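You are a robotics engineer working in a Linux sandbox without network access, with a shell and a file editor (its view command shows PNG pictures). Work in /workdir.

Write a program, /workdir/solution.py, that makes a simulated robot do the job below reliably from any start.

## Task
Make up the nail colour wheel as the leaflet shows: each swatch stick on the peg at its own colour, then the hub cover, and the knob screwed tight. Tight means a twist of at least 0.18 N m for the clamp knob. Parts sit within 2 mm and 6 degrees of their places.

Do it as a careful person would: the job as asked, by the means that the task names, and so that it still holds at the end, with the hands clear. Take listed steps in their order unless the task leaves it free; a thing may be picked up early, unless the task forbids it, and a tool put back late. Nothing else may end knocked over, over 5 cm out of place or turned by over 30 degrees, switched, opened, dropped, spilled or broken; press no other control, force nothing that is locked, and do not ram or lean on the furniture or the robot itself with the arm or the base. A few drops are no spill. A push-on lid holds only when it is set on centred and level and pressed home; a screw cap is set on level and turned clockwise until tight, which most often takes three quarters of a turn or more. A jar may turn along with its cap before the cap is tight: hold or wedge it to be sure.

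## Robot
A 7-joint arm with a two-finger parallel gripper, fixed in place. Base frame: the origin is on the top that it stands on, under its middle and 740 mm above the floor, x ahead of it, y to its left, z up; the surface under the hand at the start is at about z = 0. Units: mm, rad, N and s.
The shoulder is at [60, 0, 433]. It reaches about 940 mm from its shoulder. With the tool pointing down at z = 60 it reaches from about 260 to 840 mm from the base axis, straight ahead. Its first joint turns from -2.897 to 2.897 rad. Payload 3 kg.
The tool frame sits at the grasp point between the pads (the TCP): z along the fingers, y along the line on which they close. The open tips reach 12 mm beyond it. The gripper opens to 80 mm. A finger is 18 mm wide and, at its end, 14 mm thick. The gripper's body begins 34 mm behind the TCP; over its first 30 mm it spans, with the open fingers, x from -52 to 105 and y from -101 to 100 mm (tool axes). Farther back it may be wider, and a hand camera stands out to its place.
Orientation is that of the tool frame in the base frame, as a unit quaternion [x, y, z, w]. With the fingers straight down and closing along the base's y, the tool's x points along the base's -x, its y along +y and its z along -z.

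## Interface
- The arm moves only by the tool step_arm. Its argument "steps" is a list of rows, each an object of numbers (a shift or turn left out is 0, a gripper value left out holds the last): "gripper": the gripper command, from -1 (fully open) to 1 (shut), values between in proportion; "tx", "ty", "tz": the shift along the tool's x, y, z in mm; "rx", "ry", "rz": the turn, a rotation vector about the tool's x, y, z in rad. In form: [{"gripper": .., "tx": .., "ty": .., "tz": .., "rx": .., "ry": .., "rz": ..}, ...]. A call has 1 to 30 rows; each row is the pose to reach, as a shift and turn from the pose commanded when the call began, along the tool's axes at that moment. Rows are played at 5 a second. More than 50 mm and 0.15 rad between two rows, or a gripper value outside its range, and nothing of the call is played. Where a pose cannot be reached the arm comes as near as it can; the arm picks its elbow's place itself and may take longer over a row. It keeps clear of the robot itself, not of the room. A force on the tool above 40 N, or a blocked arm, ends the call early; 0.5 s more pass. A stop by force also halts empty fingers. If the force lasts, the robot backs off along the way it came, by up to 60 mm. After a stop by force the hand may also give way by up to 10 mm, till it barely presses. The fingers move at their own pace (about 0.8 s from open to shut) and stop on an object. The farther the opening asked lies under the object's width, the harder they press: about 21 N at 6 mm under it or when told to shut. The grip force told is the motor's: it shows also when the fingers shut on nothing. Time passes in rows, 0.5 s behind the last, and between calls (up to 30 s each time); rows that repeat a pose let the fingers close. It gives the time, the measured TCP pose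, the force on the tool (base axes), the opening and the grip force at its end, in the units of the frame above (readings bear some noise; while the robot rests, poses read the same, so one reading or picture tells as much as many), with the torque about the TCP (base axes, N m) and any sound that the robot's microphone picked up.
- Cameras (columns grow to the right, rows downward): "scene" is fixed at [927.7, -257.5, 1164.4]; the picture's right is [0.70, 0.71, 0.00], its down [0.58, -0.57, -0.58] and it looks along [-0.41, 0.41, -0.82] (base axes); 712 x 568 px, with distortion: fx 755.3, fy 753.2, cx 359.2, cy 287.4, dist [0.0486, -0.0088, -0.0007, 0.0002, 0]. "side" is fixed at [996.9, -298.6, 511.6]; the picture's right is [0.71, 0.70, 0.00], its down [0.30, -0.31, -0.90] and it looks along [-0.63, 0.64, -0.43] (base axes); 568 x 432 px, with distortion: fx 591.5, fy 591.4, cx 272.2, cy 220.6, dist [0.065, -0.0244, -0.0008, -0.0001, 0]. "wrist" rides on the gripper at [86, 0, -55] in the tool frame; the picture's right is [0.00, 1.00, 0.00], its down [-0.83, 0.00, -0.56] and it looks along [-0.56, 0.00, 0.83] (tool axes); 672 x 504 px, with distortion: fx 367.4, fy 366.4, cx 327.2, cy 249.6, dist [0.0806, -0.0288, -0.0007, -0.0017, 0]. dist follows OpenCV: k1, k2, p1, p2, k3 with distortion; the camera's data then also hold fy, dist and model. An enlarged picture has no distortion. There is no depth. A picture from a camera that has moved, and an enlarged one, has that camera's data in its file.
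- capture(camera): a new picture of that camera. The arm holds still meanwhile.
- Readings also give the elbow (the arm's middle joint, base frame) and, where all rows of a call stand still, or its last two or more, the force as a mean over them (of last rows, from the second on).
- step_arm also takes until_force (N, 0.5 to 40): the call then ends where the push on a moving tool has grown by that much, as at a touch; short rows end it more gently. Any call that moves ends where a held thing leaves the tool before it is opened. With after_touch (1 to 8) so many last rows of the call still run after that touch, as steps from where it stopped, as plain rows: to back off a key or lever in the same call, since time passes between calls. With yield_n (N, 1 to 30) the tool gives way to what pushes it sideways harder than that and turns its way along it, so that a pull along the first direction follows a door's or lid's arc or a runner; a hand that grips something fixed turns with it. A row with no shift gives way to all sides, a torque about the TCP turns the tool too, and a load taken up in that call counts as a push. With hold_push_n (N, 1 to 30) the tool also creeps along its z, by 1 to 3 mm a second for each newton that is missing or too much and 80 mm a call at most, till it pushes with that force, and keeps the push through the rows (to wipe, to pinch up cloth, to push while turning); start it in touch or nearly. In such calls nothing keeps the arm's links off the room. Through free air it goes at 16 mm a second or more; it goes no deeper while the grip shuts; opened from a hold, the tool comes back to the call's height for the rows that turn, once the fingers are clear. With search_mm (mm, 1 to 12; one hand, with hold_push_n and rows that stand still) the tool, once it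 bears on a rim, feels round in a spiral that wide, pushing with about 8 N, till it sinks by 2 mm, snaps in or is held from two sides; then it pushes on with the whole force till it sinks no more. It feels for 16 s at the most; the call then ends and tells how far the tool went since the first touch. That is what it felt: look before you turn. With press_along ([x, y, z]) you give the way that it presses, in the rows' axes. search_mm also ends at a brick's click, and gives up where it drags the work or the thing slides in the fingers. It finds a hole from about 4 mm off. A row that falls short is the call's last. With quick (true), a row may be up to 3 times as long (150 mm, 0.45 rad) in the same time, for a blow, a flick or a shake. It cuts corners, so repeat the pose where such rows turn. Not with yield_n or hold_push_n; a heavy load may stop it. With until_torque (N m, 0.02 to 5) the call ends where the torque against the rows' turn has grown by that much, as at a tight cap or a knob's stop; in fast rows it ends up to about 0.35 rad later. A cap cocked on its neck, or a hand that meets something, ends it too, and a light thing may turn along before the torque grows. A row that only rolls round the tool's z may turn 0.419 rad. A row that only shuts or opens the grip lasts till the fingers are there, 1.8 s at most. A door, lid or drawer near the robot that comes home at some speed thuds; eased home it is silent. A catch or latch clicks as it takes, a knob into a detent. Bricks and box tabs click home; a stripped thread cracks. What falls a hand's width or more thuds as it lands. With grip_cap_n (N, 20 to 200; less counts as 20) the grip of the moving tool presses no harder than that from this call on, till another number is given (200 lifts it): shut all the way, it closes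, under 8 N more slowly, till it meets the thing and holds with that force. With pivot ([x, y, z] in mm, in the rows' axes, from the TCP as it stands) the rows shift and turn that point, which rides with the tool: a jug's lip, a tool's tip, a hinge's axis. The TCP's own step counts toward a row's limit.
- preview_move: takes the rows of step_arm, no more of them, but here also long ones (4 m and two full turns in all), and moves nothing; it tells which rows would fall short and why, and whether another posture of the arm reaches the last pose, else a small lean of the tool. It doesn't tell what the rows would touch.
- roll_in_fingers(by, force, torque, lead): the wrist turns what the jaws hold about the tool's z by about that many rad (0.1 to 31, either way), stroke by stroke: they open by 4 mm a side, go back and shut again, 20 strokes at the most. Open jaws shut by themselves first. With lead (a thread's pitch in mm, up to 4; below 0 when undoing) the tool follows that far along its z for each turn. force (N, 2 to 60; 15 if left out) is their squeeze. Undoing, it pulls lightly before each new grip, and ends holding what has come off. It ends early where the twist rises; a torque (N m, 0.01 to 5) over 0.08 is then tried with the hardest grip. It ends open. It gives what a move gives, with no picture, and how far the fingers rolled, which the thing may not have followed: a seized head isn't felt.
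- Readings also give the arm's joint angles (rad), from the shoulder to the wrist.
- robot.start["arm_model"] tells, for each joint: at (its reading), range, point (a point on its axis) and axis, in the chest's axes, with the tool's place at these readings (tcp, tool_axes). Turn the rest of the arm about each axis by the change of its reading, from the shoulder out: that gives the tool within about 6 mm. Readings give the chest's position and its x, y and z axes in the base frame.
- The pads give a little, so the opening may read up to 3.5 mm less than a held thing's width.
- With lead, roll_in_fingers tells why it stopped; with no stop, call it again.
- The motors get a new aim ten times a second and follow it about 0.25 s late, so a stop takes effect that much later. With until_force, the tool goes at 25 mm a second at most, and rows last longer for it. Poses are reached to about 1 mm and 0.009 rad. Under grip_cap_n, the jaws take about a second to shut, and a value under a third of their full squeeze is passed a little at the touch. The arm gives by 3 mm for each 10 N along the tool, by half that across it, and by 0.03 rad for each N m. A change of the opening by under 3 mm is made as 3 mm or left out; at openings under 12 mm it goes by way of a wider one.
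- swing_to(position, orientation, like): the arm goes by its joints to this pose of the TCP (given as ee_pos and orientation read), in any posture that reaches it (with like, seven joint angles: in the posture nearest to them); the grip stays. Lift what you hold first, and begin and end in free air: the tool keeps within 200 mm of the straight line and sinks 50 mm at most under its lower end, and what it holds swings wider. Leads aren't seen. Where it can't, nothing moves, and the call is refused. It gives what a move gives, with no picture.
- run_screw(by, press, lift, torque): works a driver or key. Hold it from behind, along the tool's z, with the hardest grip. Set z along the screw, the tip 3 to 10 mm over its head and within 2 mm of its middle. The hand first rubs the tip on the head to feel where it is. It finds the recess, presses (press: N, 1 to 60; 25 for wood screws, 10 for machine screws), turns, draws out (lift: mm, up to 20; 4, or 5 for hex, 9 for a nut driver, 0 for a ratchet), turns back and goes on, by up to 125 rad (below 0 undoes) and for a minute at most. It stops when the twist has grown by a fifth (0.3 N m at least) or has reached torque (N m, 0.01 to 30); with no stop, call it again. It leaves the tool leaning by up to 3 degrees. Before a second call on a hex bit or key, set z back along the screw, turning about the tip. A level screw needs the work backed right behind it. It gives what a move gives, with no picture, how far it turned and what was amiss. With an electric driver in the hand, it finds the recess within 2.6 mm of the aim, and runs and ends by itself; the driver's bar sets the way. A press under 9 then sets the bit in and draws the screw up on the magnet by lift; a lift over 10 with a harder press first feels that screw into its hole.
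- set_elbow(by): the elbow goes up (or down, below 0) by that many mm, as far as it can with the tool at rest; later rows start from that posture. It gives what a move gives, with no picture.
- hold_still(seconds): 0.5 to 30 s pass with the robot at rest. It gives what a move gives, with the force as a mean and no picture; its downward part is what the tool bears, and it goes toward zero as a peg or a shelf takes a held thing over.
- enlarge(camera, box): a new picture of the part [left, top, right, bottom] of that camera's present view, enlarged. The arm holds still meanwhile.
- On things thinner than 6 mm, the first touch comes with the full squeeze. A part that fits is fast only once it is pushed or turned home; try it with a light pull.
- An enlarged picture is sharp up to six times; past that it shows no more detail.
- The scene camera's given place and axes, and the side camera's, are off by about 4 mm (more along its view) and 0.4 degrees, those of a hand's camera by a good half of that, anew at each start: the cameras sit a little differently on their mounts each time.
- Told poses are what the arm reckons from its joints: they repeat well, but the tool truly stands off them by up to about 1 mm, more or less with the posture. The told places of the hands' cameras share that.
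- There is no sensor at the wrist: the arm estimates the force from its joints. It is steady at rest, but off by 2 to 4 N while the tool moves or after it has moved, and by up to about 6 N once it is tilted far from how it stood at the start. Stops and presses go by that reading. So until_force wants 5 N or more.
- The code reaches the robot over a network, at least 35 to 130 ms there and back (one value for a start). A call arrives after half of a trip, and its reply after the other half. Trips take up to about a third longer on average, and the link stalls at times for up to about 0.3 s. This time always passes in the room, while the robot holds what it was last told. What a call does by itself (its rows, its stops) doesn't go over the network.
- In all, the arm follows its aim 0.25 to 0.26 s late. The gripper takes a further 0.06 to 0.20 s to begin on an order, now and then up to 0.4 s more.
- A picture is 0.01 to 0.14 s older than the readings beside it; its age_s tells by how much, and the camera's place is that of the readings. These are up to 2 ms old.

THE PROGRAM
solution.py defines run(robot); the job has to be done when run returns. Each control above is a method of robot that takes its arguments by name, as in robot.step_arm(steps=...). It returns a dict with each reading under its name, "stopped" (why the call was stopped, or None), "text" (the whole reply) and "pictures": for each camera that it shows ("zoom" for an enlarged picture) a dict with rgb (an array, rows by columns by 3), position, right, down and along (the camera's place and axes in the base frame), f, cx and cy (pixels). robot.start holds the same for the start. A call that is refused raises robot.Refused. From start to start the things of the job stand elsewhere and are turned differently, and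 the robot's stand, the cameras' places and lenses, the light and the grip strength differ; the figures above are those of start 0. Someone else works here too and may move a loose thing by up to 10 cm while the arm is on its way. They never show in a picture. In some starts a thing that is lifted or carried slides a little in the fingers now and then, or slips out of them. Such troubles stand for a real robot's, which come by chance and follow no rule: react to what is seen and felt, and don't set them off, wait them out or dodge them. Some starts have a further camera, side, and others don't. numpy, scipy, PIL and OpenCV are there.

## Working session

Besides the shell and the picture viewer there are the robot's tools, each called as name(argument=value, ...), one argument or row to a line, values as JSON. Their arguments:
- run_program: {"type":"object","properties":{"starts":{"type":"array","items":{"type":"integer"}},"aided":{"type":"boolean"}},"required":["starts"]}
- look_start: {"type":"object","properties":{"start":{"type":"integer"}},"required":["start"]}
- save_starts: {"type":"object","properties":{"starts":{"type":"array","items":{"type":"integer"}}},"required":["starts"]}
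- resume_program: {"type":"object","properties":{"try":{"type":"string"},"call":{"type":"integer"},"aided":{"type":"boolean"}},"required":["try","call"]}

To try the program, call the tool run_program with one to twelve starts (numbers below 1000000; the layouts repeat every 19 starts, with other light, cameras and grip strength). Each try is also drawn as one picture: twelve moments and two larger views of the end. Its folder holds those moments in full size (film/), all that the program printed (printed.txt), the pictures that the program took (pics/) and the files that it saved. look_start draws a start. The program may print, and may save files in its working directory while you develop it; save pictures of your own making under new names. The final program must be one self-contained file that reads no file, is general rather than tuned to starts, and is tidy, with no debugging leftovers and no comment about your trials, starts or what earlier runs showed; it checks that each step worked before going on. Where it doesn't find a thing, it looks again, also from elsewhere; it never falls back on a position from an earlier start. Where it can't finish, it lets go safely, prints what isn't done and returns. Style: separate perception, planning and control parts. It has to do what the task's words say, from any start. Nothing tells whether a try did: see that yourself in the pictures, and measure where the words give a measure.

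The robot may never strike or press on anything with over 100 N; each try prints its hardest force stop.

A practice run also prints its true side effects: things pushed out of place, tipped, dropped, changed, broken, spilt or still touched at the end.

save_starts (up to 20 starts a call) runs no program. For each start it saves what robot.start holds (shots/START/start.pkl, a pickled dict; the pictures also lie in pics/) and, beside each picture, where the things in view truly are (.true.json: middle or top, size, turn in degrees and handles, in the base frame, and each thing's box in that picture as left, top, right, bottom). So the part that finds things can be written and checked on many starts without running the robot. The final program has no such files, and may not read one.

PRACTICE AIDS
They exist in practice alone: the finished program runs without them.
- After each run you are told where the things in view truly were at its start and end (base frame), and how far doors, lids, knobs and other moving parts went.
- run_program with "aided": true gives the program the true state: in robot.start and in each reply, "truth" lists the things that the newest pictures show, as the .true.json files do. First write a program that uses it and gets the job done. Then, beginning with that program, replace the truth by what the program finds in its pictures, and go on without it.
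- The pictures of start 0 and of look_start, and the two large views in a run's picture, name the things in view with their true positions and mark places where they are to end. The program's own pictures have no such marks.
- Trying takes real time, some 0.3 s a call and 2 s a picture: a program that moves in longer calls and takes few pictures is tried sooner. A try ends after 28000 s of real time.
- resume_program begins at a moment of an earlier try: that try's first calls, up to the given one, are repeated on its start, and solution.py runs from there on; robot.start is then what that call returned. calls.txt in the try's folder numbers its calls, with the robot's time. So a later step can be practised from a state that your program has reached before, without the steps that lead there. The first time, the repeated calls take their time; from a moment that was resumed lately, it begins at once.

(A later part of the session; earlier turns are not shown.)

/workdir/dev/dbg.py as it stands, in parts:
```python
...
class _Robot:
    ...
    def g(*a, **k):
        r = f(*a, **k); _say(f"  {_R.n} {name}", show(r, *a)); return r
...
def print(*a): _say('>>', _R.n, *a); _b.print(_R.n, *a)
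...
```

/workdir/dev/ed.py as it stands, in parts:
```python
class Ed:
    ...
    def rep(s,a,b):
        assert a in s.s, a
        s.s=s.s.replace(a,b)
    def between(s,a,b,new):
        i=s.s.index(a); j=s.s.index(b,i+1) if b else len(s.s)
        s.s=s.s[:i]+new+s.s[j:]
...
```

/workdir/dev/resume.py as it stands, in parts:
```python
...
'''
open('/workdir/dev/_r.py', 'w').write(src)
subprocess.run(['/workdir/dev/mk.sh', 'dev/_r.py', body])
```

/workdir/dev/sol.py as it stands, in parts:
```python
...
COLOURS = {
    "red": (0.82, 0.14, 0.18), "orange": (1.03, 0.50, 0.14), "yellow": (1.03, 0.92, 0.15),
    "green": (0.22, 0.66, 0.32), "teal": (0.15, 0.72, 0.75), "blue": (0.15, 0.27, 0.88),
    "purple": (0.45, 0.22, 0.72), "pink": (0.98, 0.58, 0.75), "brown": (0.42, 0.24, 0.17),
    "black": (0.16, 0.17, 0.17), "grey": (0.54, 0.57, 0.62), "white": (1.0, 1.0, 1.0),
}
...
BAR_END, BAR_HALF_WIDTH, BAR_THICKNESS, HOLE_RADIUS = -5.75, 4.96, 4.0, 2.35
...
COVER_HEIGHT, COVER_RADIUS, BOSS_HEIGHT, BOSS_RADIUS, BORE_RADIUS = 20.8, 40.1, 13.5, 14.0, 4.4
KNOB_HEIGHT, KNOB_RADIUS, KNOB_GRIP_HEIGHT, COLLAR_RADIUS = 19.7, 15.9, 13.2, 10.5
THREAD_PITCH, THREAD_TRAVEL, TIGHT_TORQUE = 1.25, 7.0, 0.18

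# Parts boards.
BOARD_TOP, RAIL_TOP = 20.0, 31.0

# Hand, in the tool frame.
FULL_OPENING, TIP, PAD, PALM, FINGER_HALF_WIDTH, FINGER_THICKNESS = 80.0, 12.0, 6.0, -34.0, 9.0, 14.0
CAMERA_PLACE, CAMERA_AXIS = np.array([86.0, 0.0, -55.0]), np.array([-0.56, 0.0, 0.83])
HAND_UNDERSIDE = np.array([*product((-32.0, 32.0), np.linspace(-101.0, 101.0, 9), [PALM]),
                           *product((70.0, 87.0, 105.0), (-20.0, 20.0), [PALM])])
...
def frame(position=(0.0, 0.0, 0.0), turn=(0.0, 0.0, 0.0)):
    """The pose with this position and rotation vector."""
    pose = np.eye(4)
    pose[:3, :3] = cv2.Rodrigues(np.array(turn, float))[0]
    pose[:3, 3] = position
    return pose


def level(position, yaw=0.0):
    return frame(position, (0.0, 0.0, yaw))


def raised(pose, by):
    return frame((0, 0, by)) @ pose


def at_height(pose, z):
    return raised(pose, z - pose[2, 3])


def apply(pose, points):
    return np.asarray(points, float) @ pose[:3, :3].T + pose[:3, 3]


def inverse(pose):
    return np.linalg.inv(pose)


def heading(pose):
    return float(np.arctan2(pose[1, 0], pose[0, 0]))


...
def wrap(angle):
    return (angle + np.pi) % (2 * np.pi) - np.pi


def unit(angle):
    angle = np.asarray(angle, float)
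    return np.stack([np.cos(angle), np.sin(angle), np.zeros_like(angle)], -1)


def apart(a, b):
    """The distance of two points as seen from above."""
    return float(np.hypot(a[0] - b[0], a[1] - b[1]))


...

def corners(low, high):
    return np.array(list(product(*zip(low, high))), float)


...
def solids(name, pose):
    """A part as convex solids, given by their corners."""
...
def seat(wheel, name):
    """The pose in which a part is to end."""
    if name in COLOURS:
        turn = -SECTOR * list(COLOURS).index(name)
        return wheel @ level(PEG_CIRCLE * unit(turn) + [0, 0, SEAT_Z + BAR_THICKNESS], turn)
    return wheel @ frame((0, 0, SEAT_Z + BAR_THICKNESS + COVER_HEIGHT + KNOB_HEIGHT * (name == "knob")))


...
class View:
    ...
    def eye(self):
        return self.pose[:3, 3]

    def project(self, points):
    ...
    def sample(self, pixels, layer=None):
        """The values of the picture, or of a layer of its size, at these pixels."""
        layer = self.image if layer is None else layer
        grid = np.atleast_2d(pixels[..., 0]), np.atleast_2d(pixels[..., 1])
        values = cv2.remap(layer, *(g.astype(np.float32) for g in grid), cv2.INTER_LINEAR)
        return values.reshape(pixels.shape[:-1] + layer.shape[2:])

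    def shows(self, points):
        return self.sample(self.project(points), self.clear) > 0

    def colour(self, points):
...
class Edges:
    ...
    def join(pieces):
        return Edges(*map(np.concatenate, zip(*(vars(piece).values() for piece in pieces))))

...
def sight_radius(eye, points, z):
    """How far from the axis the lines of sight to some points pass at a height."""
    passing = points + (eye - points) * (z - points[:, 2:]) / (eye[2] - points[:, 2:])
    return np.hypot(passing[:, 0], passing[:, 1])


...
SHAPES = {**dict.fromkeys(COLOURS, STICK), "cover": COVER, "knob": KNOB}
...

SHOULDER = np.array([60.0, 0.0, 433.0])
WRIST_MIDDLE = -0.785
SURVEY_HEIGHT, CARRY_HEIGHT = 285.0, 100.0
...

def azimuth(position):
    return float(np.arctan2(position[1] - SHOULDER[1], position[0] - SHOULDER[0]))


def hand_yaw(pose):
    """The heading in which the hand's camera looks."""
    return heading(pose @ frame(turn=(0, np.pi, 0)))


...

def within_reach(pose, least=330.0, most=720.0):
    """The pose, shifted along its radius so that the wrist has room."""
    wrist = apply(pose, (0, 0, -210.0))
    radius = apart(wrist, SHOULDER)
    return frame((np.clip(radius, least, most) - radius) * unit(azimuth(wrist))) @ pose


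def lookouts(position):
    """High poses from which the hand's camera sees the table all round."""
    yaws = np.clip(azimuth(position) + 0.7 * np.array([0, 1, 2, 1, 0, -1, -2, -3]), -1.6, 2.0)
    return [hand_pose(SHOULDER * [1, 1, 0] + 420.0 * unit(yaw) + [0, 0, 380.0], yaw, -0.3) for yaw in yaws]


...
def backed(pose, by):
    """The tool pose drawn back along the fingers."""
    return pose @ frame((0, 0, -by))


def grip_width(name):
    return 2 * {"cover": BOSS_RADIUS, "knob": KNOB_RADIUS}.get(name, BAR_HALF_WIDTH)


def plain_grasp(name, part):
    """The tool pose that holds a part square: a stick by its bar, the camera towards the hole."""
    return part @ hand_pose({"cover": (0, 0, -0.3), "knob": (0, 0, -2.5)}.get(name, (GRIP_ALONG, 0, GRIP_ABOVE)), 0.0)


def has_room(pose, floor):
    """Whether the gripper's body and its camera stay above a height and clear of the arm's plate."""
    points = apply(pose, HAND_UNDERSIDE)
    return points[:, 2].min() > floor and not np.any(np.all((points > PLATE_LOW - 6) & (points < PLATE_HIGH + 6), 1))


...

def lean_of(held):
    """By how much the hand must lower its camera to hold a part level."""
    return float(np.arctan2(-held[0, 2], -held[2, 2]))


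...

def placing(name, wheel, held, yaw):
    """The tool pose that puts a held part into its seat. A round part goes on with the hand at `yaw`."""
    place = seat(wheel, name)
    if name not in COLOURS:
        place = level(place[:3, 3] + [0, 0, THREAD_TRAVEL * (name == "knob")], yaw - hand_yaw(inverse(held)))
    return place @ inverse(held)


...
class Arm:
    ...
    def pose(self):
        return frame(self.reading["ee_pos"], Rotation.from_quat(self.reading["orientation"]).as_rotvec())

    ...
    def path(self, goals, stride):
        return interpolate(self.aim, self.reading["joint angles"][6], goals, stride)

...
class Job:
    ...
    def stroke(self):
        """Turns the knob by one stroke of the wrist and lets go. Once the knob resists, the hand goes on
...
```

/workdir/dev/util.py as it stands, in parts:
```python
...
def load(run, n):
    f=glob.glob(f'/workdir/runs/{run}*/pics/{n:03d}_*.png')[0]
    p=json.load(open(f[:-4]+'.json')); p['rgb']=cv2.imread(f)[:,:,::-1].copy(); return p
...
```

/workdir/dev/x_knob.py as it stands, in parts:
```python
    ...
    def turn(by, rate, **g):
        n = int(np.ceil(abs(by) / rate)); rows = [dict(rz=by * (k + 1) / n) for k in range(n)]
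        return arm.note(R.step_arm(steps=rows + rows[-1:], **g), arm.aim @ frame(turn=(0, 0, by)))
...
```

resume_program(
  try="021_start17",
  call=472,
  aided=true,
)

```text
start 17: the program crashed; ended at 813 s after 78 calls; force stops 1, the hardest at 79 N; side effects: none; picture: runs/025_start17/film.png
truly, at the start (base frame, mm): colour wheel base middle [447.0, 313.0, 30.0], turned -66.0 degrees; swatch stick middle [203.0, 188.0, 34.0], turned 173.0 degrees; swatch stick middle [648.0, 294.0, 34.0], turned 9.0 degrees; swatch stick middle [218.0, 301.0, 34.0], turned 173.0 degrees; swatch stick middle [198.0, 151.0, 34.0], turned 173.0 degrees; swatch stick middle [636.0, 369.0, 34.0], turned 9.0 degrees; swatch stick middle [660.0, 219.0, 34.0], turned 9.0 degrees; swatch stick middle [213.0, 264.0, 34.0], turned 173.0 degrees; swatch stick middle [666.0, 181.0, 34.0], turned 9.0 degrees; swatch stick middle [223.0, 339.0, 34.0], turned 173.0 degrees; swatch stick middle [642.0, 331.0, 34.0], turned 9.0 degrees; swatch stick middle [208.0, 226.0, 34.0], turned 173.0 degrees; swatch stick middle [654.0, 256.0, 34.0], turned 9.0 degrees; hub cover middle [96.0, 260.0, 31.0], turned 173.0 degrees; clamp knob middle [768.0, 273.0, 31.0], turned -171.0 degrees; colour wheel leaflet middle [472.0, 559.0, 133.0], turned -6.0 degrees
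truly, at the end (base frame, mm): colour wheel base middle [447.0, 311.0, 30.0], turned -74.0 degrees; swatch stick middle [514.0, 331.0, 24.0], turned 17.0 degrees; swatch stick middle [515.0, 295.0, 24.0], turned -13.0 degrees; swatch stick middle [497.0, 263.0, 24.0], turned -43.0 degrees; swatch stick middle [466.0, 244.0, 24.0], turned -73.0 degrees; swatch stick middle [430.0, 243.0, 24.0], turned -104.0 degrees; swatch stick middle [398.0, 260.0, 24.0], turned -133.0 degrees; swatch stick middle [380.0, 291.0, 24.0], turned -164.0 degrees; swatch stick middle [379.0, 328.0, 24.0], turned 167.0 degrees; swatch stick middle [396.0, 359.0, 24.0], turned 136.0 degrees; swatch stick middle [427.0, 378.0, 24.0], turned 106.0 degrees; swatch stick middle [463.0, 379.0, 24.0], turned 77.0 degrees; swatch stick middle [494.0, 362.0, 24.0], turned 47.0 degrees; hub cover middle [446.0, 311.0, 35.0], turned -58.0 degrees; clamp knob middle [447.0, 311.0, 56.0], turned 153.0 degrees; colour wheel leaflet middle [472.0, 559.0, 133.0], turned -6.0 degrees
72.6] F [-0.2, -1.12, -12.27] T -0.08 31.0   (-65.0, -86, [446.0, 309.0, 40.0])
lift [447.0, 310.9, 70.7] F [-0.06, -1.34, -11.4] T -0.1 31.0   
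down [446.7, 310.7, 69.4] F [-0.88, -0.73, -11.43] T -0.09 31.0   
down [446.3, 311.2, 67.0] F [0.14, -0.59, -10.47] T -0.09 31.0   
down [447.0, 311.8, 65.1] F [-0.01, 0.24, -11.26] T -0.02 31.0   
down [447.1, 311.7, 63.1] F [-0.23, 0.25, -10.37] T 0.19 31.0   
push [446.4, 310.7, 63.1] F [-1.47, -1.88, 5.69] T -0.02 31.0   
push [446.4, 310.7, 63.1] F [-2.97, -3.4, 11.21] T 0.0 31.0   
push [446.4, 310.8, 63.0] F [-4.39, -4.77, 16.62] T -0.01 31.0   
push [446.5, 311.0, 62.3] F [-5.33, -5.92, 20.6] T -0.15 30.7   
push [446.5, 311.1, 62.2] F [-6.63, -7.04, 24.55] T -0.14 31.0   
push [446.6, 311.1, 62.1] F [-8.1, -8.61, 30.11] T -0.12 31.0   
push [446.6, 311.2, 62.1] F [-7.33, -8.09, 34.62] T -0.12 31.0   
push [446.1, 311.1, 62.0] F [-2.2, -4.1, 3.6] T -0.12 31.0 stopped in row 2: the   
open [446.2, 310.7, 62.8] F [0.3, -0.8, 0.7] T -0.21 45.9   (-64.0, -87, [445.0, 310.0, 30.0])
0.4 0.05 8 [446.7, 310.7, 62.3] F [-2.0, -3.6, 8.6] T -0.11 30.7   
    drop -0.04 (-64.0, -107, [445.0, 310.0, 30.0])
0.4 0.05 8 [446.8, 311.1, 62.4] F [0.0, -2.3, 6.7] T 0.15 31.0   
    drop 0.2 (-65.0, -112, [445.0, 310.0, 30.0])
1.0 0.1 8 [447.6, 310.0, 61.5] F [-0.3, -3.6, 6.3] T 0.01 31.6   
    drop 0.1 (-65.0, -123, [445.0, 310.0, 30.0])
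1.0 0.3 8 [447.3, 310.1, 61.7] F [0.9, -2.9, 8.4] T 0.32 31.6   
    drop 0.3 (-65.0, -127, [445.0, 310.0, 30.0])
4.2 0.3 8 [444.4, 312.4, 55.2] F [-4.4, 1.0, 6.9] T 0.36 31.0   
    drop 0.39 (-74.0, -133, [447.0, 311.0, 30.0])
Traceback (most recent call last):
  File "solution.py", line 1402, in run
    arm.roll(-by, 0.4); ready(False)
                        ~~~~~^^^^^^^
  File "solution.py", line 1386, in ready
    arm.grip(46.0); g = job.see_knob(); arm.go(winding_grasp(job.wheel, -0.6))
                        ~~~~~~~~~~~~^^
  File "solution.py", line 1269, in see_knob
    self.see_wheel(view.without(solids("knob", self.parts["knob"])))
    ~~~~~~~~~~~~~~^^^^^^^^^^^^^^^^^^^^^^^^^^^^^^^^^^^^^^^^^^^^^^^^^^
  File "solution.py", line 1150, in see_wheel
    raise Trouble("the wheel was not seen where it had been")
<run_path>.Trouble: the wheel was not seen where it had been
```

```bash
cd /workdir && rm -rf src_v2 && cp -r src src_v2 && grep -h "knob_gap" runs/020*/log.txt runs/019*/log.txt | awk '$3<0.5{printf "%s ",$3}' ; echo; for d in runs/02[01]*; do sed -n '/INSPECT/,/identify cover/p' $d/log.txt | grep fit_seated | head -12 | awk '{printf "%s ",$4}'; echo; done; cat > dev/e1.py <<'E'
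import sys; sys.path.insert(0,'/workdir/dev')
from ed import Ed
with Ed('p0_head.py') as e:
    e.rep("""# Parts boards.
BOARD_TOP, RAIL_TOP = 20.0, 31.0
""","""# Parts boards. A stick lies on two rails, which leave this stretch of it free.
BOARD_TOP, RAIL_TOP, BETWEEN_RAILS = 20.0, 31.0, (5.0, 47.5)
""")
    e.between("HAND_UNDERSIDE = ","\n\n# =====","""HAND_SURFACE = np.array([*product((-20.0, 20.0), np.linspace(-101.0, 101.0, 21), (-36.0, -50.0, -65.0, -80.0)),
                         *product((-54.0, -30.0), (-15.0, 0.0, 15.0), (-40.0, -60.0, -80.0)),
                         *((x, y, z) for x, z in ((73.0, -60.0), (84.0, -52.0), (94.0, -44.0), (106.0, -62.0))
                           for y in (-15.0, 0.0, 15.0))])

# Arm, and the plate that it is bolted to, in the base frame.
SHOULDER = np.array([60.0, 0.0, 433.0])
WRIST_BEHIND, WRIST_ASIDE, WRIST_MIDDLE = 207.0, 88.0, -0.785
PLATE_LOW, PLATE_HIGH = np.array([-195.0, -130.0, 66.0]), np.array([150.0, 218.0, 100.0])
""")
    e.rep('''def corners(low, high):''','''def crossing(eye, points, z):
    """Where the lines of sight to some points pass a height."""
    share = (z - points[..., 2:]) / np.maximum(eye[2] - points[..., 2:], 1.0)
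    return points + (eye - points) * np.clip(share, 0.0, 1.0)


def off_plate(points):
    """The shortest way from the arm's plate to each of the points."""
    return points - np.clip(points, PLATE_LOW, PLATE_HIGH)


def behind_plate(eye, points):
    return np.any([~off_plate(crossing(eye, points, z))[..., :2].any(-1) for z in (PLATE_LOW[2], PLATE_HIGH[2])], 0)


def corners(low, high):''')
with Ed('p1_see.py') as e:
    e.rep("""        return self.sample(self.project(points), self.clear) > 0
""","""        return (self.sample(self.project(points), self.clear) > 0) & ~behind_plate(self.eye, points)
""")
    e.rep("""    passing = points + (eye - points) * (z - points[:, 2:]) / (eye[2] - points[:, 2:])
    return np.hypot(passing[:, 0], passing[:, 1])
""","""    passing = points + (eye - points) * (z - points[:, 2:]) / (eye[2] - points[:, 2:])
    return np.hypot(passing[:, 0], passing[:, 1])
""")
with Ed('p2_plan.py') as e:
    e.between("SHOULDER = ","\n\ndef azimuth","""SURVEY_HEIGHT, CARRY_HEIGHT, APPROACH = 285.0, 100.0, 60.0
NEAREST_WRIST, EASY_WRIST, FARTHEST_WRIST = 219.0, 248.0, 705.0
GRIP_ALONG, GRIP_ABOVE, MOST_LEAN = 29.0, 4.0, 0.46
LONG_STROKE, SHORT_STROKE = 4.2, 1.2
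""")
    e.between("def within_reach","def lookouts",'''def wrist_distance(pose):
    """How far from the shoulder the wrist is with the tool at this pose."""
    offset = apply(pose, (0, 0, -WRIST_BEHIND)) - SHOULDER
    return float(np.hypot(offset @ pose[:3, 2], np.linalg.norm(offset @ pose[:3, :2]) - WRIST_ASIDE))


def within_reach(pose, least=EASY_WRIST):
    """The pose, shifted along its radius so that the wrist has room."""
    outward = unit(azimuth(pose[:3, 3]))
    shifted = (frame(side * shift * outward) @ pose for shift in np.arange(0.0, 600.0, 4.0) for side in (1, -1))
    return next((other for other in shifted if least <= wrist_distance(other) <= FARTHEST_WRIST), pose)


def aloft(pose, height=CARRY_HEIGHT):
    """The nearest pose in which the hand is above all things on the table."""
    return within_reach(at_height(pose, max(pose[2, 3], height)), NEAREST_WRIST)


''')
    e.between("def has_room","def lean_of",'''def opening_for(name, part, grasp):
    """The opening with which the fingers go down round a part."""
    along, across, _ = np.abs(part[:3, :3].T @ grasp[:3, 1]) if name in COLOURS else (0.0, 1.0, 0.0)
    return (grip_width(name) + 10.0 + 2 * FINGER_HALF_WIDTH * along) / across


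def tip_clearance(name, part, grasp):
    """How far the open fingertips stay above the rails, the board or the cover's disc."""
    gap = opening_for(name, part, grasp) / 2
    tips = [(x, side * y, TIP) for x in np.linspace(-FINGER_HALF_WIDTH, FINGER_HALF_WIDTH, 4)
            for y in (gap, gap + FINGER_THICKNESS) for side in (-1, 1)]
    x, _, z = apply(inverse(part) @ grasp, tips).T
    if name in COLOURS:
        free = (x > BETWEEN_RAILS[0]) & (x < BETWEEN_RAILS[1])
        return np.min(z + BAR_THICKNESS + (RAIL_TOP - BOARD_TOP) * free)
    return z.min() + (BOSS_HEIGHT if name == "cover" else KNOB_HEIGHT)


def has_room(pose):
    """Whether the arm can take this pose with its hand above the rails and clear of its plate."""
    points = apply(pose, HAND_SURFACE)
    return (NEAREST_WRIST <= wrist_distance(pose) <= FARTHEST_WRIST and points[:, 2].min() > RAIL_TOP + 2.0
            and np.linalg.norm(off_plate(points), axis=1).min() > 3.5)


def slants(name, part):
    """Turns of the hand away from the plain grasp as (skew, roll, lean), the most harmless first.
    A stick rights itself against a skew or a roll as the fingers close; a lean stays."""
    steps = np.radians(np.arange(-40, 41, 5))
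    if name in COLOURS:
        skews = {skew: 9 * abs(skew) + 10 * skew ** 2 for skew in steps}
    else:
        skews = {azimuth(part[:3, 3]) - heading(part) + step * np.pi / 6: 0.1 * abs(step) for step in range(-5, 7)}
    rolls = [0.0] if name == "cover" else steps[np.abs(steps) < 0.36]
    return sorted(product(skews, rolls, steps), key=lambda turn: skews[turn[0]] + 14 * abs(turn[1]) + 22 * abs(turn[2]))


def grasps(name, part):
    """Tool poses that take a part, and on the way to which the camera sees it, the plainest first."""
    outline = np.vstack(solids(name, part))
    for skew, roll, lean in slants(name, part):
        grasp = plain_grasp(name, part) @ frame((0, 0, PAD), (0, 0, -skew)) @ frame(turn=(roll, 0, 0)) \\
            @ frame(turn=(0, -lean, 0)) @ frame((0, 0, -PAD))
        rise = max(0.0, 1.1 - tip_clearance(name, part, grasp))
        grasp = raised(grasp, rise)
        if (rise < (2.0 if name in COLOURS else 4.5) and all(has_room(backed(grasp, by)) for by in (0.0, 20.0, APPROACH))
                and behind_plate(apply(backed(grasp, APPROACH), CAMERA_PLACE), outline).mean() < 0.22):
            yield grasp


''')
    e.between("def placing",None,'''def setting_down(name, place, held, yaw):
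    """The tool pose that brings a held part to a place. A round part goes there with the hand at `yaw`."""
    if name not in COLOURS:
        place = level(place[:3, 3], yaw - hand_yaw(inverse(held)))
    return place @ inverse(held)


def placing(name, wheel, held):
    """The tool pose that puts a held part into its seat, or the knob on the end of its thread."""
    return setting_down(name, raised(seat(wheel, name), THREAD_TRAVEL * (name == "knob")), held, azimuth(wheel[:3, 3]))


def resting_place(name, homes, seated):
    """Of the places from which such parts were taken and which are free, the handiest."""
    free = [pose for owner, pose in homes.items() if SHAPES[owner] is SHAPES[name] and owner in (name, *seated)]
    return min(free, key=lambda pose: abs(apart(pose[:3, 3], SHOULDER) - 480.0))


def lifting(grasp):
    """The way out from a grasp. Next to the arm's plate it leads away from that before it leads up."""
    clear, away = backed(grasp, 20.0), off_plate(grasp[:3, 3]) * [1, 1, 0]
    distance = max(np.linalg.norm(away), 1.0)
    return clear, frame(45.0 * away / distance) @ clear if distance < 70.0 else backed(grasp, 55.0)


def winding_grasp(wheel, gap):
    """The tool pose round the knob on its post, with the wrist wound back for a stroke."""
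    place = seat(wheel, "knob")[:3, 3] + [0, 0, gap]
    return plain_grasp("knob", level(place, azimuth(place) - WRIST_MIDDLE + LONG_STROKE / 2))


''')
E
python3 dev/e1.py && dev/mk.sh && cat > dev/t_room.py <<'E'
import pickle,numpy as np,sys,time
sys.path.insert(0,'/workdir/dev')
from sol import *
np.set_printoptions(suppress=True,linewidth=200)
L=pickle.load(open('/workdir/dev/layouts.pkl','rb'))
for lay in L:
    s=[]
    for name,(_,c,y) in zip(SHAPES,L[lay][1:]):
        part=level((c[0],c[1],35),np.radians(y))@frame((-38.6,0,0)) if name in COLOURS else level((c[0],c[1],40.8 if name=='cover' else 39.7))
        t=time.time(); g=next(grasps(name,part),None); t=time.time()-t
        if g is None: s.append(name+' NONE'); continue
        ax=g[:3,1]; roll=np.degrees(np.arcsin(ax[2])); lean=np.degrees(lean_of(inverse(g)@part)); skew=np.degrees(wrap(np.arctan2(ax[1],ax[0])-np.pi/2-(heading(part) if name in COLOURS else azimuth(c))))
        if abs(roll)+abs(lean)+abs(skew)>1: s.append(f"{name} s{skew:.0f} r{roll:.0f} l{lean:.0f} z{g[2,3]:.1f} o{opening_for(name,part,g):.0f} {t:.1f}s")
    print(lay,' | '.join(s))
E
python3 dev/t_room.py
```

```text
q=1.00 q=0.83 q=0.94 q=0.96 q=0.90 q=0.90 q=0.99 q=0.87 q=0.96 q=0.99 q=0.92 q=0.83 

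q=0.97 q=0.97 q=0.85 q=1.00 q=0.85 q=0.96 q=0.95 q=0.97 q=0.89 q=1.00 q=0.85 q=0.94 
q=1.00 q=0.85 q=0.97 q=0.97 q=0.94 q=0.87 q=0.97 q=0.90 q=0.95 q=0.96 q=0.96 q=0.81 
q=0.85 q=1.00 q=0.85 q=0.88 q=0.96 q=0.93 q=0.89 q=1.00 q=0.84 q=0.93 q=0.95 q=0.86 
q=0.99 q=0.84 q=0.91 q=0.97 q=0.95 q=0.87 q=0.99 q=0.84 q=0.98 q=0.99 q=0.96 q=0.87 
0 green s0 r10 l0 z38.9 o20 0.0s | cover s0 r-0 l-15 z42.3 o38 0.0s
1 blue s20 r-10 l-15 z39.7 o28 0.1s | pink s30 r-0 l-40 z37.6 o33 0.2s | white s0 r-10 l0 z38.9 o20 0.0s
2 red s5 r-0 l5 z39.0 o22 0.0s | green s0 r0 l10 z38.9 o20 0.0s | cover s0 r-0 l-15 z42.3 o38 0.0s
3 green s0 r5 l0 z39.0 o20 0.0s | cover s-150 r0 l0 z40.5 o38 0.0s
4 green s0 r5 l5 z39.0 o20 0.0s | cover s-150 r0 l0 z40.5 o38 0.0s
5 cover s0 r-0 l-15 z42.3 o38 0.0s | knob s0 r-0 l20 z36.8 o42 0.0s
6 red s10 r-0 l10 z38.9 o23 0.0s | green s0 r0 l20 z38.6 o20 0.0s | cover s-150 r0 l0 z40.5 o38 0.0s
7 cover s-180 r0 l-0 z40.5 o38 0.0s
8 green s0 r10 l0 z38.9 o20 0.0s | cover s-150 r0 l10 z41.8 o38 0.0s
9 red s15 r-0 l0 z39.0 o25 0.0s | green s5 r-0 l20 z38.6 o22 0.0s | cover s-30 r-0 l-15 z42.3 o38 0.0s
10 cover s30 r-0 l-0 z40.5 o38 0.0s | knob s-60 r10 l0 z39.0 o42 0.0s
11 green s0 r10 l0 z38.9 o20 0.0s | cover s0 r-0 l-20 z42.8 o38 0.0s
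12 cover s-150 r0 l5 z41.1 o38 0.0s | knob s-30 r5 l0 z37.2 o42 0.0s
13 green s0 r5 l0 z39.0 o20 0.0s | cover s-150 r0 l0 z40.5 o38 0.0s
14 red s0 r5 l0 z39.0 o20 0.0s | green s0 r15 l0 z39.0 o21 0.0s | cover s0 r-0 l-20 z42.8 o38 0.0s
15 cover s0 r-0 l-15 z42.3 o38 0.0s | knob s-60 r10 l0 z39.0 o42 0.0s
16 red s0 r5 l0 z39.0 o20 0.0s | green s0 r15 l0 z39.0 o21 0.0s | cover s0 r-0 l-15 z42.3 o38 0.0s | knob s-60 r5 l0 z37.2 o42 0.0s
17 red s0 r10 l0 z38.9 o20 0.0s | green s-5 r15 l0 z39.2 o22 0.0s | cover s0 r-0 l-15 z42.3 o38 0.0s
18 green s0 r10 l0 z38.9 o20 0.0s | cover s30 r-0 l-0 z40.5 o38 0.0s | knob s-60 r10 l0 z39.0 o42 0.0s
```

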